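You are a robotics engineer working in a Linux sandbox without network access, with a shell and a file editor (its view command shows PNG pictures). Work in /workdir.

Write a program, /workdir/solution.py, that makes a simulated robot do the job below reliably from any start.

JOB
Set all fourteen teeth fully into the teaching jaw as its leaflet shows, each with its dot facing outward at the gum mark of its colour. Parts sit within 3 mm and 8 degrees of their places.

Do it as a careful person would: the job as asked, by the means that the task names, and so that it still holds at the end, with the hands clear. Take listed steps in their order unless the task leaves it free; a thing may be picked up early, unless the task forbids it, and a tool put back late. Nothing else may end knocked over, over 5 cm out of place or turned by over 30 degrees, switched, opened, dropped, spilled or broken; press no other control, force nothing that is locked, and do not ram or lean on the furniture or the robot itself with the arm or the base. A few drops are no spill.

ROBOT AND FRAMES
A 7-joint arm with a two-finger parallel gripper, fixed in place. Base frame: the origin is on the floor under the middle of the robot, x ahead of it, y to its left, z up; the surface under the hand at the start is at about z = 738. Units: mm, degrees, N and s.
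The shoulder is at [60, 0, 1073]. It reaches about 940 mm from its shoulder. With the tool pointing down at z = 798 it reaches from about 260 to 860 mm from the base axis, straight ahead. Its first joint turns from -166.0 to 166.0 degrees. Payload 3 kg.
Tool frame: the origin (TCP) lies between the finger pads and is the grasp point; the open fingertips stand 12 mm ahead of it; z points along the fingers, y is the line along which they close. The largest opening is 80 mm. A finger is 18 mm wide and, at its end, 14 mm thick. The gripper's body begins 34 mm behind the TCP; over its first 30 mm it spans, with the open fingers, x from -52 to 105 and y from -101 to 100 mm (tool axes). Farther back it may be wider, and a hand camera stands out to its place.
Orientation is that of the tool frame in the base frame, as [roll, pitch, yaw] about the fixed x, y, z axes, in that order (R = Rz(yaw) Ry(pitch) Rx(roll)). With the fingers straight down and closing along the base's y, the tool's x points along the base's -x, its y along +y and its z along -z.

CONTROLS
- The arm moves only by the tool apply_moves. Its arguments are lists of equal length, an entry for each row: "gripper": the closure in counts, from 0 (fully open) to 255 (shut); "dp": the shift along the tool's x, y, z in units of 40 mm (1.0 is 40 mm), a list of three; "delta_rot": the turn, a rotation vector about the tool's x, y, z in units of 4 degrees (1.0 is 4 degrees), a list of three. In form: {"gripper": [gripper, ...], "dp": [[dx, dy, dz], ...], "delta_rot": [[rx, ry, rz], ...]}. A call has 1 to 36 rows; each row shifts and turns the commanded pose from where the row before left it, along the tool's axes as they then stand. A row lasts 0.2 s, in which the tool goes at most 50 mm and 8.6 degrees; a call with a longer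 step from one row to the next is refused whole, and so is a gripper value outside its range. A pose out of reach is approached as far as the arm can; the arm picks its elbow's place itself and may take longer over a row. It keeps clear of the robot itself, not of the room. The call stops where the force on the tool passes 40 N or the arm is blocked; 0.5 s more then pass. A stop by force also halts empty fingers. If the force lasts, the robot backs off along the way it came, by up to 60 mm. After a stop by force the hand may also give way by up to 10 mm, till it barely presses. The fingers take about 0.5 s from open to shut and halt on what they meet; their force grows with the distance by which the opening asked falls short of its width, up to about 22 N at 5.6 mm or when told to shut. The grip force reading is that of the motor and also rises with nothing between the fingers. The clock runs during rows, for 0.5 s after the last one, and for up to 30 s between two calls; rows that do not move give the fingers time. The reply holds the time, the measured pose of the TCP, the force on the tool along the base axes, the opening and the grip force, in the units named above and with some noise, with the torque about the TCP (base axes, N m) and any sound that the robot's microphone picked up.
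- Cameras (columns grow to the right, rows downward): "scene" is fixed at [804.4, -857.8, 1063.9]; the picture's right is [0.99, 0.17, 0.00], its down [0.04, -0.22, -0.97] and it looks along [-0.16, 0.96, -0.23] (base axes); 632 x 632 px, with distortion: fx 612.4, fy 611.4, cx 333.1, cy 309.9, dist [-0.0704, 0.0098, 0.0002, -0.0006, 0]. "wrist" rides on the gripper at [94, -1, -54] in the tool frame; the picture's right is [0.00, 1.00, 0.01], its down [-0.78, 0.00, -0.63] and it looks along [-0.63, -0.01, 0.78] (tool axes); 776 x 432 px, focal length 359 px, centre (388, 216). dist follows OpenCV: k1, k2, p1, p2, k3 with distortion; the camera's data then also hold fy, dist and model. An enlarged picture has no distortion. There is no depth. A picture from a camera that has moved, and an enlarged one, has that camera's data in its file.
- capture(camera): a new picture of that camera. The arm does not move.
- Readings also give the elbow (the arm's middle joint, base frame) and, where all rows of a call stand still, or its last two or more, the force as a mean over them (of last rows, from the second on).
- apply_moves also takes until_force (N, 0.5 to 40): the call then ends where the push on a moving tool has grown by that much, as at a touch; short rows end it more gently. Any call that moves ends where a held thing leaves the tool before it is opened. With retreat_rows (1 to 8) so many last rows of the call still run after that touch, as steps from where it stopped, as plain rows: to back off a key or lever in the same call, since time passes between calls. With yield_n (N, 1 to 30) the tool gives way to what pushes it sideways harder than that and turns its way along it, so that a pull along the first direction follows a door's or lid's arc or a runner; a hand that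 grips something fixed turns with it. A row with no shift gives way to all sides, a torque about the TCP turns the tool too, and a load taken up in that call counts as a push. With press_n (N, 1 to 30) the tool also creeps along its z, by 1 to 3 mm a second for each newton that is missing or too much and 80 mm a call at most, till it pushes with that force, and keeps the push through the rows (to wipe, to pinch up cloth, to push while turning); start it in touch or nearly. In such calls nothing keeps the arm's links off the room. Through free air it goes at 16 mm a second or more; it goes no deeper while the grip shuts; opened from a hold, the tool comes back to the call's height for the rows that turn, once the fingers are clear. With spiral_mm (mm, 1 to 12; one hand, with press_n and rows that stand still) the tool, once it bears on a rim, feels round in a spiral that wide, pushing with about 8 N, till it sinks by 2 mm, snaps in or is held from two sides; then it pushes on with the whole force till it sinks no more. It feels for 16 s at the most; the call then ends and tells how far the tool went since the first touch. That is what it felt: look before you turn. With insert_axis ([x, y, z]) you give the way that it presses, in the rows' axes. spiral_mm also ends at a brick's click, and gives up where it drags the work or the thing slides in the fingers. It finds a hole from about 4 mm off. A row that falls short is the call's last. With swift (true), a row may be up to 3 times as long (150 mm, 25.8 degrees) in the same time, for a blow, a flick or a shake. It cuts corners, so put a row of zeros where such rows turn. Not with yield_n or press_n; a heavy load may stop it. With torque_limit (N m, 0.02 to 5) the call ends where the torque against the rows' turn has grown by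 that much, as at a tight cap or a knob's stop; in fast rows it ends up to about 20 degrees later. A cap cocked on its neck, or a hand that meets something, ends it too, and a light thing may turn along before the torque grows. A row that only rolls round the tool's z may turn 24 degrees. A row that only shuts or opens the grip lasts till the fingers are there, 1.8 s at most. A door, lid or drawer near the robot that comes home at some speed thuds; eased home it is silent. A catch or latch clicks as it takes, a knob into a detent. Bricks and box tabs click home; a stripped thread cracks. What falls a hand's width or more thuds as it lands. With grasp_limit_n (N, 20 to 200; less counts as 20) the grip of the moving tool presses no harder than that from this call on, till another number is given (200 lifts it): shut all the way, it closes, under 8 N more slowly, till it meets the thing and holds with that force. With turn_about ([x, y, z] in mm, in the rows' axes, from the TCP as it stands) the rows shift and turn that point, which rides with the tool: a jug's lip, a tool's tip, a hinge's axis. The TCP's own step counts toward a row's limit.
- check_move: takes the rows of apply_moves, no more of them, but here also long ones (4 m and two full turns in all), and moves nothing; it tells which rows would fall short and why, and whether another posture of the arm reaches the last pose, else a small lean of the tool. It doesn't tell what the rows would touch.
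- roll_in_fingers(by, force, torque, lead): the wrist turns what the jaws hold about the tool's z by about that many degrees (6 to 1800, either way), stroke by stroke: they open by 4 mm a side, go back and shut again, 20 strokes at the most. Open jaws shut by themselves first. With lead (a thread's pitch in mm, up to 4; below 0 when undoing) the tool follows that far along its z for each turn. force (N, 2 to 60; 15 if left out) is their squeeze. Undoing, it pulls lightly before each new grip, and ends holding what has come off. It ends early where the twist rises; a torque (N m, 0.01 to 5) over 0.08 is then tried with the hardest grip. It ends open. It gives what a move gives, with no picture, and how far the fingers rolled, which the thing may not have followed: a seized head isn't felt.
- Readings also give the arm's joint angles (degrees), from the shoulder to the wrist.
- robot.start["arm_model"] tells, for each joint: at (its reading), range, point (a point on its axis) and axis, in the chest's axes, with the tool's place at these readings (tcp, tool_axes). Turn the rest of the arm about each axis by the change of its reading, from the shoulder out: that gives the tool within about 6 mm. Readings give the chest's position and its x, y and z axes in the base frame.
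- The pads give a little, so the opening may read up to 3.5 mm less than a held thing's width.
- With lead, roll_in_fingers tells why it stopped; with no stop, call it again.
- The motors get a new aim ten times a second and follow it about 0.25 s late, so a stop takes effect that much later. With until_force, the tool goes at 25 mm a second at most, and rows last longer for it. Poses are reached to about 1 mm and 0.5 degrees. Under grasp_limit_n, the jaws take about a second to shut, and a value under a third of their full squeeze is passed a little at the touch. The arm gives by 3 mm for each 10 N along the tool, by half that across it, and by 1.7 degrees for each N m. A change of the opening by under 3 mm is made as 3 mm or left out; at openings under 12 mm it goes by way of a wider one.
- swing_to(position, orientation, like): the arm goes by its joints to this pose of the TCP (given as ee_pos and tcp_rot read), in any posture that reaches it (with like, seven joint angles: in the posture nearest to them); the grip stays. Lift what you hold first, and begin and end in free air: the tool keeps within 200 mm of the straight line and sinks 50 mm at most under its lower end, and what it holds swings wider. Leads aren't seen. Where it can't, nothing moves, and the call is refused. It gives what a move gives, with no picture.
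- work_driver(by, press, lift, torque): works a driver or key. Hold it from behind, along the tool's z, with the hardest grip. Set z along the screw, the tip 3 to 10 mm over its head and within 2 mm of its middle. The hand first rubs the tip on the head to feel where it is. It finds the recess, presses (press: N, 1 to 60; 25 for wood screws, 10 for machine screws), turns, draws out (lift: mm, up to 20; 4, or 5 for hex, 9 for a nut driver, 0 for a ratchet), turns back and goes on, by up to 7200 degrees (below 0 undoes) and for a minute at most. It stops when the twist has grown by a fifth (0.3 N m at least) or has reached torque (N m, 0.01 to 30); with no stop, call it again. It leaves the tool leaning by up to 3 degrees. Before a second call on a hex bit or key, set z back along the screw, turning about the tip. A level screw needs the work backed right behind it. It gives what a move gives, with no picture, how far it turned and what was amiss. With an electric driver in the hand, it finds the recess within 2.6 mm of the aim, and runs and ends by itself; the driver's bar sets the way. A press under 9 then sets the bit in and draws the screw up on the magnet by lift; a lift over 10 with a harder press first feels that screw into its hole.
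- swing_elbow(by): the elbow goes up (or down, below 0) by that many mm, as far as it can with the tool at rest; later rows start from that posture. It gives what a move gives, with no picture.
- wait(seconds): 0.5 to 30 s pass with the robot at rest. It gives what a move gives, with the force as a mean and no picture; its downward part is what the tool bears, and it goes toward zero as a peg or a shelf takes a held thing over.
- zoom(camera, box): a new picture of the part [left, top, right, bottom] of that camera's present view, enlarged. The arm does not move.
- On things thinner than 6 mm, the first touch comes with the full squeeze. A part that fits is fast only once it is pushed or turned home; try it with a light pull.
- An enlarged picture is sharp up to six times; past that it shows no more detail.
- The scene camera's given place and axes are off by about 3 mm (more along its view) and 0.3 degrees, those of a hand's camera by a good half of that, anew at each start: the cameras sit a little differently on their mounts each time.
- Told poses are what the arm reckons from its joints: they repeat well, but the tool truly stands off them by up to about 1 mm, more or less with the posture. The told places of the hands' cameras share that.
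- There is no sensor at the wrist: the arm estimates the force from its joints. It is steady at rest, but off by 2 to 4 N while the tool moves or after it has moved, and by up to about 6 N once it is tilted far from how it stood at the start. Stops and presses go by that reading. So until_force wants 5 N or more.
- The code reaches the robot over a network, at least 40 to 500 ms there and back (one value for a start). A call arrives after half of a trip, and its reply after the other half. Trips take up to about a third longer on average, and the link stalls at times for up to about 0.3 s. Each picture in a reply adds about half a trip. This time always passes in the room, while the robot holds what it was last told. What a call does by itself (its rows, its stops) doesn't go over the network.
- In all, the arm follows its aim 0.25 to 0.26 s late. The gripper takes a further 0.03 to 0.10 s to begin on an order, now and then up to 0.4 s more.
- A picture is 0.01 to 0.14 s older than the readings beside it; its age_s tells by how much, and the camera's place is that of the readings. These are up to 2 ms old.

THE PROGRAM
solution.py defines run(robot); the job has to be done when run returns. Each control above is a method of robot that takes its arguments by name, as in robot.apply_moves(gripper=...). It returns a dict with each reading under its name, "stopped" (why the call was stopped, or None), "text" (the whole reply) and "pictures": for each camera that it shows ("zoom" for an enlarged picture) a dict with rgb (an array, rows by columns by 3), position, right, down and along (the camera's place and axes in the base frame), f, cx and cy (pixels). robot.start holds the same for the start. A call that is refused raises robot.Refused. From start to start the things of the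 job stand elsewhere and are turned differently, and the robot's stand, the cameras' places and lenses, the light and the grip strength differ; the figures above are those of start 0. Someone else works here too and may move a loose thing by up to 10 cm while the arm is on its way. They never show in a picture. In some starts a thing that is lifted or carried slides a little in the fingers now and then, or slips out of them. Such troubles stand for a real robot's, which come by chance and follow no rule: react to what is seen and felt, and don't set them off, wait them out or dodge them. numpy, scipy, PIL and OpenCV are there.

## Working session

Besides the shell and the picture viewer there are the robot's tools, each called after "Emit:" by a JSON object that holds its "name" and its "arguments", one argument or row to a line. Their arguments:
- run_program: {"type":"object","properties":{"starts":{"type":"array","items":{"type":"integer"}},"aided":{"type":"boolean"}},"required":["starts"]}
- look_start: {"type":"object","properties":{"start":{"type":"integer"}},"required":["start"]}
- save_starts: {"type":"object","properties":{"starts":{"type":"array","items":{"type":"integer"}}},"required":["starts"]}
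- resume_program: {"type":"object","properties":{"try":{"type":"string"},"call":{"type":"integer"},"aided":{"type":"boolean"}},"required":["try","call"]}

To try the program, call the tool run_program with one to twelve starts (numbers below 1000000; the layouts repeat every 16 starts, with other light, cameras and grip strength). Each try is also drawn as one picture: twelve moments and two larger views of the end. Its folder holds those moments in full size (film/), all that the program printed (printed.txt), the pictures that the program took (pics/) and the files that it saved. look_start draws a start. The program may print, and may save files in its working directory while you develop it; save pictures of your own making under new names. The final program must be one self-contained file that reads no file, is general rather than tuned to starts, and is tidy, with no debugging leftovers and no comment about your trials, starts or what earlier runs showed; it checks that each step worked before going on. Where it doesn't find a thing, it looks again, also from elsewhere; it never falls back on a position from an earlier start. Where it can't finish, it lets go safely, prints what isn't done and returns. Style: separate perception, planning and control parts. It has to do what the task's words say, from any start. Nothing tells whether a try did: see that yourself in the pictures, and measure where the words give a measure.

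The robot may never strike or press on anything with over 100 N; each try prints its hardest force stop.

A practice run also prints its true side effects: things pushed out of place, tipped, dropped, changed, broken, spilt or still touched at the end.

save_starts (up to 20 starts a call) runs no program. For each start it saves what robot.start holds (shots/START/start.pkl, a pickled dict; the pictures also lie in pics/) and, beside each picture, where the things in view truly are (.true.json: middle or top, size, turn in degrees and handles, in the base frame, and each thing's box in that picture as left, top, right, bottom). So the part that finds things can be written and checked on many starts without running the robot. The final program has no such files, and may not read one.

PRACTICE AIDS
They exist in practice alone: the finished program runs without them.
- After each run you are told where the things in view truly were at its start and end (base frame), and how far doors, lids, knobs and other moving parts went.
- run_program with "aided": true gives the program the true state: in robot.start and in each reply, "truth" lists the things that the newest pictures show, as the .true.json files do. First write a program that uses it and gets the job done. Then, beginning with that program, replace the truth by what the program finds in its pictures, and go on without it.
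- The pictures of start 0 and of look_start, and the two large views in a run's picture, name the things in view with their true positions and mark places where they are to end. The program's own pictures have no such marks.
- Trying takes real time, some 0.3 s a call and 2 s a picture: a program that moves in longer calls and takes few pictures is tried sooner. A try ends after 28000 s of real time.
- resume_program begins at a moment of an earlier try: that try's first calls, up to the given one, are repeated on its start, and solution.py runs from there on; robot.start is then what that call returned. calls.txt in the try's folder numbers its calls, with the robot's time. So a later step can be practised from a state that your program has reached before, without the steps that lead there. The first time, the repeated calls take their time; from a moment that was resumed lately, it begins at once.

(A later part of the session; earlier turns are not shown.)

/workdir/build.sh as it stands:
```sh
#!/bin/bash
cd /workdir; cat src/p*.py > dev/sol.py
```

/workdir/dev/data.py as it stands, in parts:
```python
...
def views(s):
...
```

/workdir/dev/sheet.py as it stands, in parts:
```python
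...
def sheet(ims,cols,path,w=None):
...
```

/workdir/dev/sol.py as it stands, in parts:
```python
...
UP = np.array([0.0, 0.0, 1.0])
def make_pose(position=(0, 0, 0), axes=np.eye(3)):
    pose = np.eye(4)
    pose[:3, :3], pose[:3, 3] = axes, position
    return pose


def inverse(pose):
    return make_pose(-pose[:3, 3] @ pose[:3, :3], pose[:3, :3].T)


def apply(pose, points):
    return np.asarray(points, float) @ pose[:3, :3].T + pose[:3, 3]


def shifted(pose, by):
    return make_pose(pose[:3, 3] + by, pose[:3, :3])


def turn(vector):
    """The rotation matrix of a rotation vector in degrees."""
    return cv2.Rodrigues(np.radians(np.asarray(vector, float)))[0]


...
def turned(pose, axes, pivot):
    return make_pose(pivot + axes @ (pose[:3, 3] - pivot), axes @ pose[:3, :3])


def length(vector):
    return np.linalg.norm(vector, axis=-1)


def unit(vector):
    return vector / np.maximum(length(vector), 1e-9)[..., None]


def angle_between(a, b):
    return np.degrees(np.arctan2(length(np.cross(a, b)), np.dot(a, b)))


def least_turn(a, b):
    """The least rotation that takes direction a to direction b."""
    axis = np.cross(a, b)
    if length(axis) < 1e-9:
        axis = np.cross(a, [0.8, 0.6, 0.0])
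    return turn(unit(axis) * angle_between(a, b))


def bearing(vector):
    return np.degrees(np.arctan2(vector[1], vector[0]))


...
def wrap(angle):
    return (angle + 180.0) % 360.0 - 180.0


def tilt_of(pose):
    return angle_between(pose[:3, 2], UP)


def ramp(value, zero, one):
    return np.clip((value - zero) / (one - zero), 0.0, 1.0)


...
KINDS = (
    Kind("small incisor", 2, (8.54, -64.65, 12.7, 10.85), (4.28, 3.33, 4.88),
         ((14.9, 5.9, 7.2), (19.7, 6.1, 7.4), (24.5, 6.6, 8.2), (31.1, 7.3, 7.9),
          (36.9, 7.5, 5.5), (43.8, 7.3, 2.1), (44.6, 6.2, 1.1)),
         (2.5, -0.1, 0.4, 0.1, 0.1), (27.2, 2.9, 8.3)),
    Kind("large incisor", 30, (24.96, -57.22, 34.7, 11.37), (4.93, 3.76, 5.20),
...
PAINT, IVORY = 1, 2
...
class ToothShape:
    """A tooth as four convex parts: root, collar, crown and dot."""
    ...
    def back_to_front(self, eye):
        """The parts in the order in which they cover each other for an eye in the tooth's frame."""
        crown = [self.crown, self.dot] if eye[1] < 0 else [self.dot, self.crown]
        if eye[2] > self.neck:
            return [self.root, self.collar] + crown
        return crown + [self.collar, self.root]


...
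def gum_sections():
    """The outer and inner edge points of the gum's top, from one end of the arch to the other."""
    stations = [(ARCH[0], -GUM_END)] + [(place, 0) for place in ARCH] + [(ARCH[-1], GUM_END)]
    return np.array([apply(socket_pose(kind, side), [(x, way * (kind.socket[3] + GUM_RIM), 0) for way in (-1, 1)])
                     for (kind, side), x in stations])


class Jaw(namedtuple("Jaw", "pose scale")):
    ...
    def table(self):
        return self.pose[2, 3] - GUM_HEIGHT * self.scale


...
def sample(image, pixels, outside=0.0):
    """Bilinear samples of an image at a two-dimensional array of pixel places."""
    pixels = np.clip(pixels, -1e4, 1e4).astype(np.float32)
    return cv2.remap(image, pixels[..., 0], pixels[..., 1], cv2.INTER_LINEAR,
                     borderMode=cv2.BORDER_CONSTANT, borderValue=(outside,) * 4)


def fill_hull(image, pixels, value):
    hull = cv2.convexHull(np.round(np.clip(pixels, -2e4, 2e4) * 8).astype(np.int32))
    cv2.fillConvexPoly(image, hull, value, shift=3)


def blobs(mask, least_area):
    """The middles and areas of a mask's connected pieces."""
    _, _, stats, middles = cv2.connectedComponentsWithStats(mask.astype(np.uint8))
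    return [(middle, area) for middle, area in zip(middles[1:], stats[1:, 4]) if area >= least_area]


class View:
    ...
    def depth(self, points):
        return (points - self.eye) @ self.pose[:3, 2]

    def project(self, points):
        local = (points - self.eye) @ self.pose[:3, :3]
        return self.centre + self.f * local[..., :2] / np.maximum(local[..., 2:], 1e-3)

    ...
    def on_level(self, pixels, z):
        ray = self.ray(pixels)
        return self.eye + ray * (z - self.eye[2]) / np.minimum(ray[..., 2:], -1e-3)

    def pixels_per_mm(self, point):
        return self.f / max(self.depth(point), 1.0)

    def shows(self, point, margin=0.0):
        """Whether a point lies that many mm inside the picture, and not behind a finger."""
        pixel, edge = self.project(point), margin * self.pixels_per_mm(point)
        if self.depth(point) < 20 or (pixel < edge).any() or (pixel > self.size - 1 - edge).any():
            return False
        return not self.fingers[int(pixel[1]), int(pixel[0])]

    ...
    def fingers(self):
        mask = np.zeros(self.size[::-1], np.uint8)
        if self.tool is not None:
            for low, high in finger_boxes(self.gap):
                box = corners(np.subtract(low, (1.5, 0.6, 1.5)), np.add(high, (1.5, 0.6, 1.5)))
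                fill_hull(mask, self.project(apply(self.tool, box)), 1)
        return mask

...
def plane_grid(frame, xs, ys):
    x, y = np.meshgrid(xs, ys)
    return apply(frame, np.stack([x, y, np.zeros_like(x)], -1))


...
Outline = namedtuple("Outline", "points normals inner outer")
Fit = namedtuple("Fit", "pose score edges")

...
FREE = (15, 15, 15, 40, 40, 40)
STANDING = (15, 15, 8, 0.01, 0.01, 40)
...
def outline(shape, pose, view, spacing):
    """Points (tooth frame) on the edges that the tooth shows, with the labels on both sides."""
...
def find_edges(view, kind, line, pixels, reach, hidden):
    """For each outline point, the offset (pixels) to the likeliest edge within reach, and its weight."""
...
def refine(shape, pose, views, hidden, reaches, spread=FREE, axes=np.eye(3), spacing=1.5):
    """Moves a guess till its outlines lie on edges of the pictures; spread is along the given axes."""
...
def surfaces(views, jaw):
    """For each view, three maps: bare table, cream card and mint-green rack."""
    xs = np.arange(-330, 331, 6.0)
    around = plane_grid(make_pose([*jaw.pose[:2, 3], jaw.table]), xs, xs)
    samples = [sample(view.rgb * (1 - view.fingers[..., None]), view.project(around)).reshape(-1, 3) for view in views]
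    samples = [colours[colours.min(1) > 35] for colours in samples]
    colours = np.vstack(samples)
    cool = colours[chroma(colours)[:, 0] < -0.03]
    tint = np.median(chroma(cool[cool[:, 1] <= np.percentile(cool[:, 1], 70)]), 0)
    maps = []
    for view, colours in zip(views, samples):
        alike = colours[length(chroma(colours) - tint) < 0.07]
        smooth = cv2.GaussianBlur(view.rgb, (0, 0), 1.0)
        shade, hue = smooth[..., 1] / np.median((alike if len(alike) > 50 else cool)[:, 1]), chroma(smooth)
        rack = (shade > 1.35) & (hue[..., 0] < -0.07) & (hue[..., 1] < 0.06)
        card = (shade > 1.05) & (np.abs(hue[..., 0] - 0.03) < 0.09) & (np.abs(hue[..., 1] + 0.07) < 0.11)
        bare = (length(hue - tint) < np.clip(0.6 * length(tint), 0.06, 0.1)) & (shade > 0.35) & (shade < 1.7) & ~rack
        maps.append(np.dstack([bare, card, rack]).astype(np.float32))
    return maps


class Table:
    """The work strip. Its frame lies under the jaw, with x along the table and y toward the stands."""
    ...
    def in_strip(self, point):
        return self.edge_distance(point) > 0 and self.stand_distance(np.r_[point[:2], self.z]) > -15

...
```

View /workdir/pics/a.png

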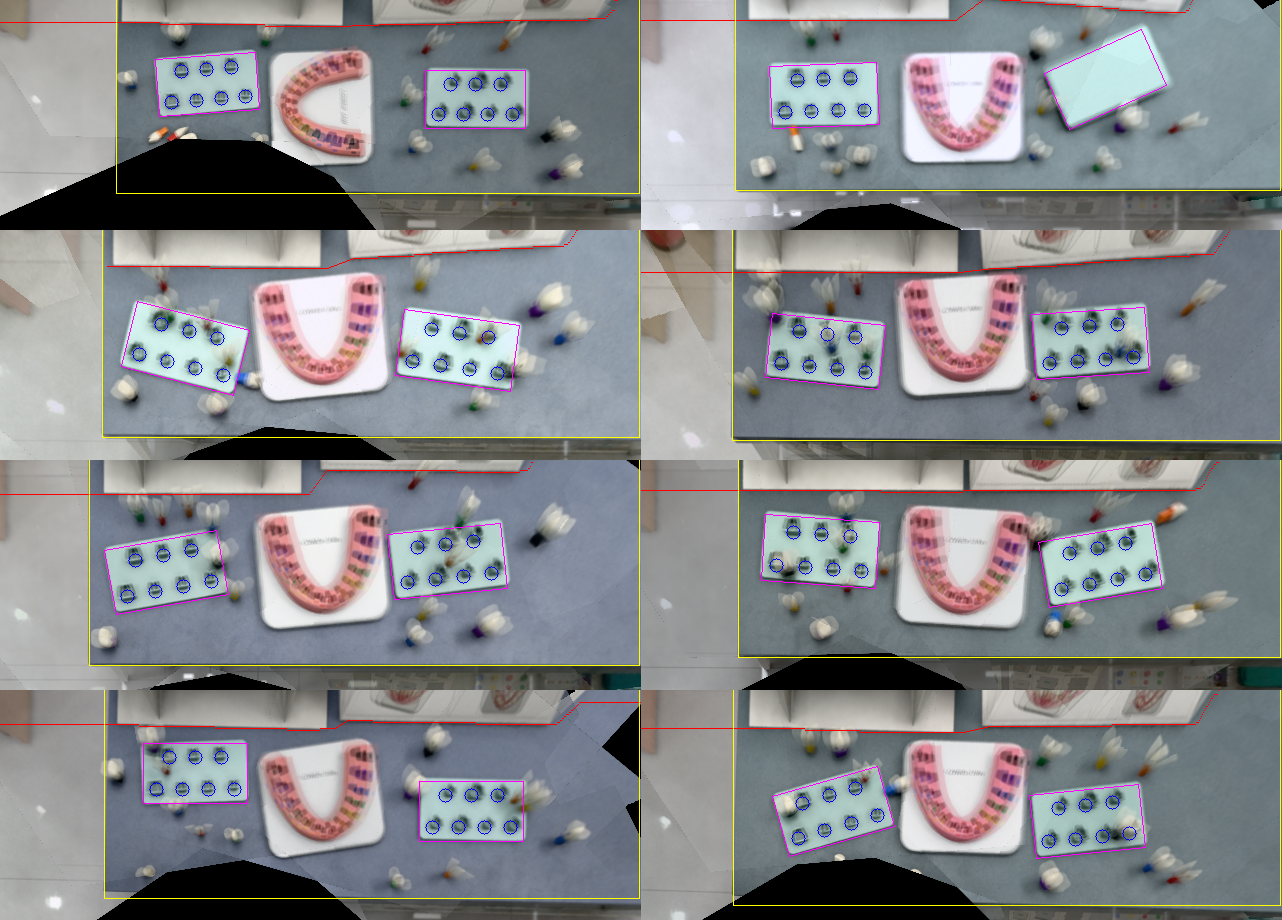

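```bash
cd /workdir && export OMP_NUM_THREADS=1 && python - <<'E'
p='src/p5_table.py'; s=open(p).read()
s=s.replace('''        card = (shade > 1.05) & (np.abs(hue[..., 0] - 0.03) < 0.09) & (np.abs(hue[..., 1] + 0.07) < 0.11)
''','')
s=s.replace('''& (shade < 1.7) & ~rack
''','''& (shade < 1.7) & ~rack
        card = (shade > 1.05) & (np.abs(hue[..., 0] - 0.03) < 0.08) & (np.abs(hue[..., 1] + 0.05) < 0.14) & ~bare
''')
open(p,'w').write(s)
p='src/p4_toothfit.py'; s=open(p).read()
s=s.replace('Fit = namedtuple("Fit", "pose score edges")','Fit = namedtuple("Fit", "pose score cover dot")')
s=s.rstrip()+'''


class Patch:
    """A square of a picture around a point, with what each cell gains as paint or as ivory."""

    def __init__(self, view, kind, centre, half, cell, hidden):
        self.view, self.cell = view, cell
        self.size = 2 * int(half / cell) + 1
        self.step = cell * view.pixels_per_mm(centre)
        self.origin = view.project(centre) - self.size // 2 * self.step
        pixels = self.origin + self.step * np.dstack(np.meshgrid(*[np.arange(self.size)] * 2))
        paint, ivory = sample(view.paint(kind), pixels), sample(view.ivory, pixels)
        self.seen = np.float32(sample(hidden, pixels, 1) == 0)
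        self.gains = {PAINT: 2.5 * (paint - 0.4) * self.seen, IVORY: (ivory - 0.4 - paint) * self.seen}

    def cells(self, points):
        return (self.view.project(points) - self.origin) / self.step

    def labels(self, shape, pose):
        labels = np.zeros((self.size, self.size), np.uint8)
        for part in shape.back_to_front(apply(inverse(pose), self.view.eye)):
            fill_hull(labels, self.cells(apply(pose, part.points)), part.label)
        return labels

    def cover(self, shape, pose):
        """What the tooth gains in this pose, and the most that it could (mm^2)."""
        labels = self.labels(shape, pose)
        gained = sum(gain[labels == label].sum() for label, gain in self.gains.items())
        most = 1.5 * self.seen[labels == PAINT].sum() + 0.6 * self.seen[labels == IVORY].sum()
        return np.array([gained, most]) * self.cell ** 2

    def sweep(self, shape, pose, shifts):
        """What the tooth gains for each shift of this pose (mm^2)."""
        labels, middle = self.labels(shape, pose), apply(pose, shape.middle)
        gained = sum(cv2.filter2D(gain, -1, np.float32(labels == label), borderType=cv2.BORDER_CONSTANT)
                     for label, gain in self.gains.items())
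        return sample(gained, self.cells(middle + shifts) - self.cells(middle) + self.size // 2) * self.cell ** 2


AXIS_GUESSES = [turn(UP * heading) @ turn((0, tilt, 0)) for tilt, count in ((0, 1), (25, 8), (55, 14), (85, 16), (180, 1))
                for heading in np.arange(count) * 360 / count]


def rough_poses(shape, near, reach, views, hidden, floor):
    """The likeliest places and axes of a tooth whose middle is within reach of a point, best first."""
    patches = [Patch(view, shape.kind, near, 0.6 * shape.height + reach, 1.0, mask) for view, mask in zip(views, hidden)]
    steps, lifts = np.arange(-reach, reach + 0.1, 1.5), np.arange(-1.5, 36, 2.0)
    shifts = plane_grid(np.eye(4), steps, steps).reshape(1, -1, 3) + lifts[:, None, None] * UP
    found = []
    for axes in AXIS_GUESSES:
        pose = make_pose(near - axes @ shape.middle, axes)
        pose = shifted(pose, UP * (floor - apply(pose, shape.points)[:, 2].min()))
        gained = np.mean([np.maximum(patch.sweep(shape, pose, shifts), 0) for patch in patches], 0)
        gained = gained * (1 - 0.003 * np.abs(shifts[..., 2]))
        found.append((gained.max(), shifted(pose, shifts.reshape(-1, 3)[gained.argmax()])))
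    found.sort(key=lambda entry: -entry[0])
    return [pose for gained, pose in found[:3] if gained > max(0.9 * found[0][0], 40)]


def dot_evidence(shape, pose, view, hidden):
    """Up to 1 where the picture shows the dot as the pose has it, down to -1 where it should and doesn't."""
    middle = shape.dot.points[:16].mean(0)
    rim = shape.dot.points[:16] - middle
    facing = -unit(apply(inverse(pose), view.eye) - middle)[1]
    pixels = view.project(apply(pose, np.array([middle + 0.5 * rim, middle + 1.6 * rim + (0, 0.6, 0)])))
    if facing < 0.2 or sample(hidden, pixels, 1)[0].any():
        return 0.0
    inside, around = sample(view.rgb, pixels).min(2)
    return ramp(facing, 0.2, 0.45) * (2 * ramp(np.percentile(inside, 70) / (np.median(around) + 1), 0.85, 0.6) - 1)


def judge(shape, pose, views, hidden):
    """How well a pose explains the pictures: by its areas, its edges and its dot."""
    middle = apply(pose, shape.middle)
    areas, edges, dots = np.array([0.0, 20.0]), [0.0], []
    for view, mask in zip(views, hidden):
        zoom = view.pixels_per_mm(middle)
        areas += Patch(view, shape.kind, middle, 0.65 * shape.height, max(0.3, 0.5 / zoom), mask).cover(shape, pose)
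        dots.append(dot_evidence(shape, pose, view, mask))
        line = outline(shape, pose, view, 1.0)
        if len(line.points):
            width = 0.3 * zoom + 0.5
            pixels = view.project(apply(pose, line.points))
            offset, weight, visible = find_edges(view, shape.kind, line, pixels, 3 * width, mask)
            edges.extend((weight * np.exp(-0.5 * (offset / width) ** 2))[visible])
    cover, dot = areas[0] / areas[1], max(dots) if max(dots) > 0.3 else min(dots)
    return Fit(pose, cover + np.mean(edges) + 0.15 * dot, cover, dot)


def settle(shape, pose, views, hidden, reaches):
    """Refines a pose; a tooth that is nearly upright stands on its foot."""
    pose = refine(shape, pose, views, hidden, reaches[:-1], STANDING if tilt_of(pose) < 0.5 else FREE)
    if tilt_of(pose) > 7:
        return refine(shape, pose, views, hidden, reaches[-1:])
    pose = turned(pose, least_turn(pose[:3, 2], UP), apply(pose, shape.middle))
    return refine(shape, pose, views, hidden, reaches[-2:], STANDING)


def rolled(pose, angle):
    return pose @ make_pose(axes=turn(UP * angle))


def locate(shape, near, reach, views, hidden, floor, rolls=12):
    """Fits of a tooth near a point, one for each way round that it might be turned, best first."""
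    def fitted(pose):
        return judge(shape, settle(shape, pose, views, hidden, (3, 2, 1.2, 0.7)), views, hidden)

    guesses = [fitted(rolled(pose, angle)) for pose in rough_poses(shape, near, reach, views, hidden, floor)
               for angle in (0, 90)]
    if not guesses:
        return []
    best = max(guesses, key=lambda fit: fit.score)
    if best.cover < 0.15:
        return []
    fits = [best] + [fitted(rolled(best.pose, angle)) for angle in np.arange(1, rolls) * 360 / rolls]
    return sorted(fits, key=lambda fit: -fit.score)


def lead_of(fits):
    """By how much the best fit beats those that are turned another way."""
    rivals = [fit.score for fit in fits if angle_between(fit.pose[:3, 1], fits[0].pose[:3, 1]) > 25]
    return fits[0].score - max(rivals, default=0.0)


def paint_spots(view, shape, hidden, level):
    """Where the paint of a tooth's kind shows next to ivory: places on the given level, and areas."""
    spots = []
    for pixel, area in blobs((view.paint(shape.kind) > 0.5) & (hidden == 0), 8):
        point = view.on_level(pixel, level)
        zoom = view.pixels_per_mm(point) * shape.scale
        low, high = (np.maximum(pixel + way * 20 * zoom, 0).astype(int) for way in (-1, 1))
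        ivory = view.ivory[low[1]:high[1], low[0]:high[0]].sum()
        if 25 < area / zoom ** 2 < 1500 and ivory / zoom ** 2 > 50:
            spots.append((point, area / zoom ** 2))
    return spots


'''
open(p,'w').write(s)
E
cat > src/p6_world.py <<'E'
# =============================================================================================
# Perception: all the teeth
# =============================================================================================


class Tooth:
    """A tooth and where it is believed to be. side is 1 or -1 once it sits in the jaw."""

    def __init__(self, shape, pose):
        self.shape, self.kind, self.pose = shape, shape.kind, pose
        self.side = None

    @property
    def middle(self):
        return apply(self.pose, self.shape.middle)


def gum_mask(view, jaw):
    mask = np.zeros(view.size[::-1], np.uint8)
    sections = gum_sections()
    for pair in zip(sections, sections[1:]):
        points = jaw.place(np.vstack(pair))
        if view.depth(points).min() > 10:
            fill_hull(mask, view.project(points), 1)
    return mask


def hiding(view, point, jaw, others=()):
    """The parts of a picture in which fingers, the gum or nearer teeth may cover a tooth at a point."""
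    mask = view.fingers | gum_mask(view, jaw) if point[2] < jaw.pose[2, 3] - 15 else view.fingers.copy()
    for tooth in others:
        points = apply(tooth.pose, tooth.shape.points)
        if view.depth(points).min() > 10 and length((tooth.middle - view.eye)[:2]) < length((point - view.eye)[:2]):
            fill_hull(mask, view.project(points), 1)
    return mask


def spread_views(views, point, most):
    """A few of the views that show a point: near ones, from different directions."""
    left, chosen = [view for view in views if view.shows(point, 25)], []
    while left and len(chosen) < most:
        left.sort(key=lambda view: view.pixels_per_mm(point) ** 0.5 / length(view.eye - point) * min(
            [angle_between(view.eye - point, other.eye - point) for other in chosen] + [35]))
        chosen.append(left.pop())
    return chosen


def find_teeth(shape, views, table, jaw, seated=()):
    """The fits of the loose teeth of one kind that some pictures show, best first."""
    spots = []
    for view in views:
        hidden = hiding(view, UP * (table.z + 1e4 * 0) + (1e5, 0, 0), jaw, seated)
        spots += [spot for spot in paint_spots(view, shape, hidden, table.z + 12) if table.in_strip(spot[0])]
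    fits = []
    for _ in range(8):
        if not spots:
            break
        points, areas = map(np.array, zip(*spots))
        near = length(points[:, None] - points) < 18
        group = near[(near @ np.sqrt(areas)).argmax()]
        spots = [spot for spot, taken in zip(spots, group) if not taken]
        place = np.average(points[group], 0, areas[group]) + UP * 10
        chosen = spread_views(views, place, 4)
        if chosen:
            fits += locate(shape, place, 24, chosen, [view.fingers for view in chosen], table.z, 6)[:1]
    distinct = []
    for fit in sorted(fits, key=lambda fit: -fit.score):
        if all(length(apply(fit.pose, shape.middle) - apply(other.pose, shape.middle)) > 14 for other in distinct):
            distinct.append(fit)
    return distinct


E
cat > dev/t_teeth.py <<'E'
import sys,pickle,time; sys.path.insert(0,'dev')
from sol import *; from data import *
for s in map(int,sys.argv[1:]):
    T,jaw,V=views(s); tb=Table(V[:5],jaw); t0=time.time(); print('start',s)
    for kind,name in zip(KINDS,NAMES):
        sh=ToothShape(kind,jaw.scale); fits=find_teeth(sh,V[:10],tb,jaw); tr=[t for t in T if t['name']==name]; o=''
        for f in fits:
            m=apply(f.pose,sh.middle); t=min(tr,key=lambda t:length(m-t['centre'])) if tr else None
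            if t and length(m-t['centre'])<12: o+=' [%.2f c%.2f d%+.1f e%.1f t%d/%d y%+d]'%(f.score,f.cover,f.dot,length(m-t['centre']),tilt_of(f.pose),t['tilt'],wrap(bearing(f.pose[:3,0])-t['yaw']))
            else: o+=' (%.2f c%.2f t%d)'%(f.score,f.cover,tilt_of(f.pose))
        print('  ',name[:9],len(tr),o)
    print('   %.0fs'%(time.time()-t0))
E
./build.sh; (python dev/t_teeth.py 0 2 > /tmp/a.txt 2>&1 &  python dev/t_teeth.py 10 11 > /tmp/b.txt 2>&1; wait); cat /tmp/a.txt /tmp/b.txt
```

```text
start 0
   small inc 2  [1.08 c0.49 d-0.2 e2.9 t0/0 y+0] (0.62 c0.62 t56) (0.26 c0.18 t29)
   large inc 2  [1.35 c0.61 d+1.0 e2.5 t0/0 y+0] [0.43 c0.14 d+0.0 e1.1 t83/86 y-27] (0.33 c0.27 t29)
   canine to 2  [1.24 c0.60 d+0.8 e3.0 t0/0 y-3] [0.48 c0.26 d+0.0 e2.3 t0/0 y-43]
   small pre 2  [1.26 c0.50 d+0.7 e2.5 t0/0 y+6] (0.28 c0.24 t24)
   large pre 2  [1.40 c0.57 d+1.0 e2.6 t0/0 y-3] [0.99 c0.42 d+0.8 e2.4 t0/0 y-2] (0.36 c0.24 t34)
   large mol 2  [1.09 c0.46 d+1.0 e1.1 t0/0 y+1] (0.79 c0.60 t60)
   small mol 2  [1.45 c0.69 d+1.0 e1.8 t0/0 y+0] (0.41 c0.24 t69) [0.31 c0.20 d+0.0 e3.8 t0/0 y+141]
   19s
start 2
   small inc 2 
   large inc 2  [1.19 c0.56 d+0.0 e1.0 t87/88 y+0]
   canine to 2  [0.81 c0.51 d-0.4 e1.1 t0/0 y-174] [0.60 c0.36 d-0.6 e1.1 t0/0 y-95]
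   small pre 2 
   large pre 2  [0.75 c0.38 d-0.7 e0.8 t0/0 y+3] [0.51 c0.21 d-0.8 e0.8 t0/0 y-4]
   large mol 2  [0.95 c0.46 d+0.0 e1.0 t0/0 y-1]
   small mol 2  [1.15 c0.56 d+0.7 e0.7 t0/0 y+1]
   13s
start 10
   small inc 2  [1.39 c0.60 d+1.0 e1.1 t0/0 y+0] [1.08 c0.43 d+1.0 e0.9 t0/0 y+0] (0.43 c0.17 t34) (0.41 c0.26 t24) (0.38 c0.27 t30)
   large inc 2  [1.13 c0.51 d+0.0 e1.9 t85/90 y+176] [0.84 c0.50 d-1.0 e1.1 t0/0 y+0] (0.33 c0.25 t27)
   canine to 2  [1.22 c0.55 d+0.6 e1.6 t0/0 y+7] [0.82 c0.36 d-0.6 e1.8 t0/0 y-2] (0.32 c0.25 t52)
   small pre 2  [1.22 c0.61 d-0.0 e0.7 t0/0 y+1] [0.69 c0.17 d+1.0 e0.7 t0/0 y+2]
   large pre 2  [1.28 c0.53 d+0.8 e0.7 t82/84 y+5] [0.77 c0.27 d+1.0 e0.9 t0/0 y+0]
   large mol 2  [1.36 c0.76 d+0.0 e1.6 t0/0 y+0] [1.36 c0.74 d+0.0 e1.2 t0/0 y+0]
   small mol 2  [1.34 c0.72 d+1.0 e1.1 t44/50 y-1] [0.92 c0.55 d+0.0 e0.8 t0/0 y+0]
   18s
start 11
   small inc 2  [0.58 c0.25 d-0.1 e1.7 t0/0 y+2] [0.36 c0.21 d-0.1 e4.4 t18/0 y-30]
   large inc 2  [1.05 c0.49 d+0.4 e1.0 t0/0 y+0] [0.78 c0.39 d+0.0 e1.2 t0/0 y-3]
   canine to 2  [0.77 c0.48 d+0.0 e3.0 t0/0 y+127] [0.68 c0.35 d-0.2 e1.3 t0/0 y+148] (0.55 c0.28 t30) (0.35 c0.30 t25)
   small pre 2  [0.97 c0.56 d-0.6 e1.5 t0/0 y+8] [0.80 c0.33 d+0.3 e1.6 t0/0 y+0]
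   large pre 2  [1.21 c0.56 d+0.7 e1.4 t0/0 y+1] [1.00 c0.49 d+0.8 e1.0 t0/0 y-2]
   large mol 2  [0.99 c0.60 d-0.7 e1.6 t0/0 y+1]
   small mol 2  [1.32 c0.64 d+0.9 e1.3 t0/0 y+0] [0.67 c0.33 d+0.0 e1.9 t0/0 y+178]
   19s
```

```bash
cd /workdir && export OMP_NUM_THREADS=1 && cat > dev/t_maps.py <<'E'
import sys,pickle,time; sys.path.insert(0,'dev')
from sol import *; from data import *; from sheet import sheet
ims=[]
for s in map(int,sys.argv[1:]):
    T,jaw,V=views(s); r1=[];r2=[]
    for kind,name in zip(KINDS,NAMES):
        for t in [t for t in T if t['name']==name]:
            c=np.array(t['centre']); vs=[v for v in V[:10] if v.shows(c,20)]
            v=min(vs,key=lambda v:abs(angle_between(v.eye-c,UP)-38)); z=v.pixels_per_mm(c)
            px=v.project(c)+z*np.dstack(np.meshgrid(*[np.linspace(-32,32,90)]*2))
            r1.append(sample(v.rgb,px).clip(0,255).astype(np.uint8)); r2.append((255*np.dstack([sample(v.paint(kind),px),sample(v.ivory,px),0*px[...,0]])).astype(np.uint8))
    ims+=r1+r2
sheet(ims,14,'pics/a.png')
E
python dev/t_maps.py 2 11 0 3
```

```text
(no output)
```

View /workdir/pics/a.png

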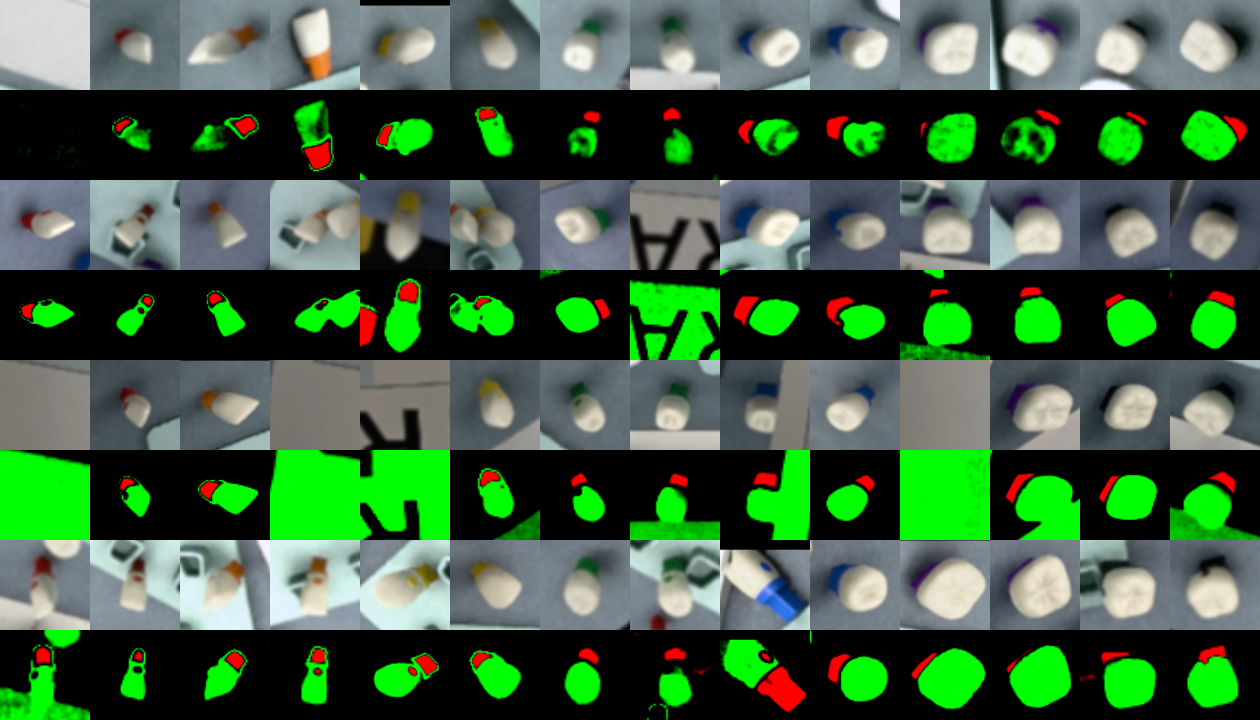

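```bash
cd /workdir && ls runs/008_start0 runs/008_start0/pics | head -30; ls runs/005_start1/pics | wc -l; ls runs/003_start0/pics | wc -l; grep -c zoom runs/003_start0/calls.txt;  df -h /workdir | tail -1; head -c 900 runs/008_start0/calls.txt; grep -rh "fall short" runs/*/printed.txt | cut -c1-400 | head -4; cut -c1-200 runs/008_start0/printed.txt | head -40
```

```text
runs/008_start0:
calls.txt
film
film.png
log.pkl
pics
printed.txt
solution.py

runs/008_start0/pics:
000_scene.json
000_scene.png
000_wrist.json
000_wrist.png
007_zoom.json
007_zoom.png
020_zoom.json
020_zoom.png
043_zoom.json
043_zoom.png
049_zoom.json
049_zoom.png
060_zoom.json
060_zoom.png
083_zoom.json
083_zoom.png
091_zoom.json
091_zoom.png
104_zoom.json
104_zoom.png
98
126
57
/dev/vda        252G  1.9G   80G   3% /
1 2.2 s apply_moves
2 5.7 s apply_moves
3 6.7 s apply_moves
4 7.7 s apply_moves
5 8.9 s wait
6 9.1 s zoom
7 10.5 s apply_moves
8 11.3 s apply_moves
9 12.4 s apply_moves
10 13.5 s apply_moves
11 14.6 s apply_moves
12 17.9 s apply_moves
13 21.2 s apply_moves
14 22.5 s apply_moves
15 23.6 s wait
16 23.8 s zoom
17 24.8 s apply_moves
18 25.7 s apply_moves
19 26.6 s apply_moves
20 27.8 s wait
21 29.1 s apply_moves
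22 30.4 s apply_moves
23 31.7 s apply_moves
24 33.0 s apply_moves
25 34.2 s apply_moves
26 35.6 s apply_moves
27 36.8 s apply_moves
28 38.1 s apply_moves
29 39.4 s apply_moves
30 40.7 s apply_moves
31 42.0 s apply_moves
32 44.0 s apply_moves
33 45.1 s apply_moves
34 46.2 s wait
35 46.4 s zoom
36 48.5 s apply_moves
37 49.4 s apply_moves
38 50.4 s apply_moves
39 51.5 s wait
40 51.7 s zoom
41 53.1 s apply_moves
42 54.0 s apply_moves
43 54.9 s apply_moves
44 56.2 s apply_moves
45 57.3 s {'stopped': None, 'text': 'would fall short: row 2 (row 2: the arm is stretched; short by 59.0 mm and 0.0 degrees; no clear posture reaches the last pose from here)', 'would fall short': 'row 2 (row 2: the arm is stretched; short by 59.0 mm and 0.0 degrees; no clear posture reaches the last pose from here)', 'truth': [{'name': 'teaching jaw', 'centre': [522.0, 150.0, 754.0], 'size': [220.0, 198.0,
   err [0.39 0.19 0.5 ] [ 0.1  -0.1   0.46]
   err [ 0.33 -0.   -0.7 ] [ 0.1  -0.1  -0.04]
   err [-0.5   0.35  0.6 ] [ 0.2  -0.1  -0.04]
canine tooth [ 651.01 -148.52  738.2 ] 73.55741395319093 gap 20.0 21.9
  held [ 0.7   0.46 30.5 ] [-0.37  0.35 30.3 ] [-0.44 -1.36 -2.99]
   err [-0.45  0.01 -0.01] [-0.18  0.35  0.04]
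   err [-0.35  0.02  0.29] [-0.28 -0.15  0.05]
   err [0.52 0.38 0.41] [ 0.22 -0.15  0.05]
  f0 [ 0.9  0.1 -0.4]
   0.4,0.1,15.1 F0,0,0.1 | -0.2,-0.2,14.1 F-1,-1,2.4 | -0.7,-0.2,13.6 F-3,-3,6.7 | 0.2,-0.2,9.4 F-1,-2,0.6 | 0.1,-0.2,8.6 F-0,-2,3.2 | 0.3,-0.1,7.6 F-0,-3,5.9 | 0.3,-0.2,4.8 F-2,-3,4.3 | 0.0,0.1,3.2 F
   [([522.0, 150.0, 754.0], -134.0, 0, [738.0, 770.0]), ([391.0, 194.0, 763.0], 26.0, 0, [738.0, 788.0]), ([463.0, 151.0, 780.0], -87.0, 0, [756.0, 805.0])] [463.12 151.65 754.3 ] -83.5
small premolar tooth [647.28  40.48 738.2 ] -48.63429058713479 gap 20.4 22.3
  held [ 0.26  0.1  31.1 ] [-0.51 -0.08 30.78] [-0.05 -0.91 -1.22]
  f0 [ 1.1 -0.2  0.6]
   1.4,-0.3,15.3 F-1,0,1.2 | 1.0,-0.2,14.8 F-2,-1,5.0 | 0.8,0.3,14.1 F-3,-2,8.7 | 1.8,-0.1,9.8 F-1,-1,0.5 | 1.8,-0.3,8.7 F-1,-3,6.7 | 1.6,0.0,8.3 F-1,-4,9.1 | 1.4,0.3,6.6 F-0,-3,9.2 | 1.1,0.1,4.5 F-3,
   [([522.0, 150.0, 754.0], -134.0, 0, [738.0, 770.0]), ([468.0, 131.0, 777.0], -74.0, 0, [756.0, 799.0]), ([541.0, 323.0, 760.0], 29.0, 0, [738.0, 782.0])] [467.63 130.82 754.6 ] -72.8
large premolar tooth [591.96 -37.45 738.2 ] 51.476687414396224 gap 22.6 22.4
  held [-0.07 -0.23 31.01] [-0.69  0.27 30.73] [-0.23 -0.67 -0.39]
  f0 [ 1.5 -1.5 -0.2]
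   -0.0,1.8,15.5 F0,0,-0.5 | -0.1,2.0,15.3 F-0,-1,3.9 | -0.1,2.1,15.3 F-1,-1,9.9 | -0.1,2.1,15.2 F-1,-3,15.3 | -0.1,2.4,15.2 F-2,-6,21.1 | -0.1,2.4,14.9 F-2,-6,22.7
   [([522.0, 150.0, 754.0], -134.0, 0, [738.0, 770.0]), ([296.0, 454.0, 759.0], 43.0, 0, [738.0, 780.0]), ([476.0, 110.0, 777.0], -65.0, 0, [756.0, 798.0])] [475.72 110.07 754.7 ] -65.00000000000001
large molar tooth [ 754.35 -274.61  738.2 ] -87.49406913005605 gap 27.8 22.2
  held [-0.   -0.54 31.  ] [-0.36  0.5  30.7 ] [ 0.24 -0.13 -1.48]
  f0 [ 0.2 -0.5 -0.2]
   0.5,-0.9,15.6 F0,1,0.1 | 0.0,-0.6,13.6 F-3,1,2.7 | -0.3,-0.4,13.3 F-2,0,4.7 | -0.2,0.0,13.2 F-4,-2,11.6 | -0.2,0.2,13.0 F-5,-2,15.5 | 0.0,0.0,8.2 F-4,2,7.7 | 0.0,0.3,6.2 F-5,1,7.2 | 0.1,0.2,4.3 F-4
   [([522.0, 150.0, 754.0], -134.0, 0, [738.0, 770.0]), ([295.0, 289.0, 759.0], 156.0, 0, [739.0, 779.0]), ([489.0, 85.0, 776.0], -56.0, 0, [756.0, 796.0])] [489.42  85.17 754.5 ] -57.400000000000006
```

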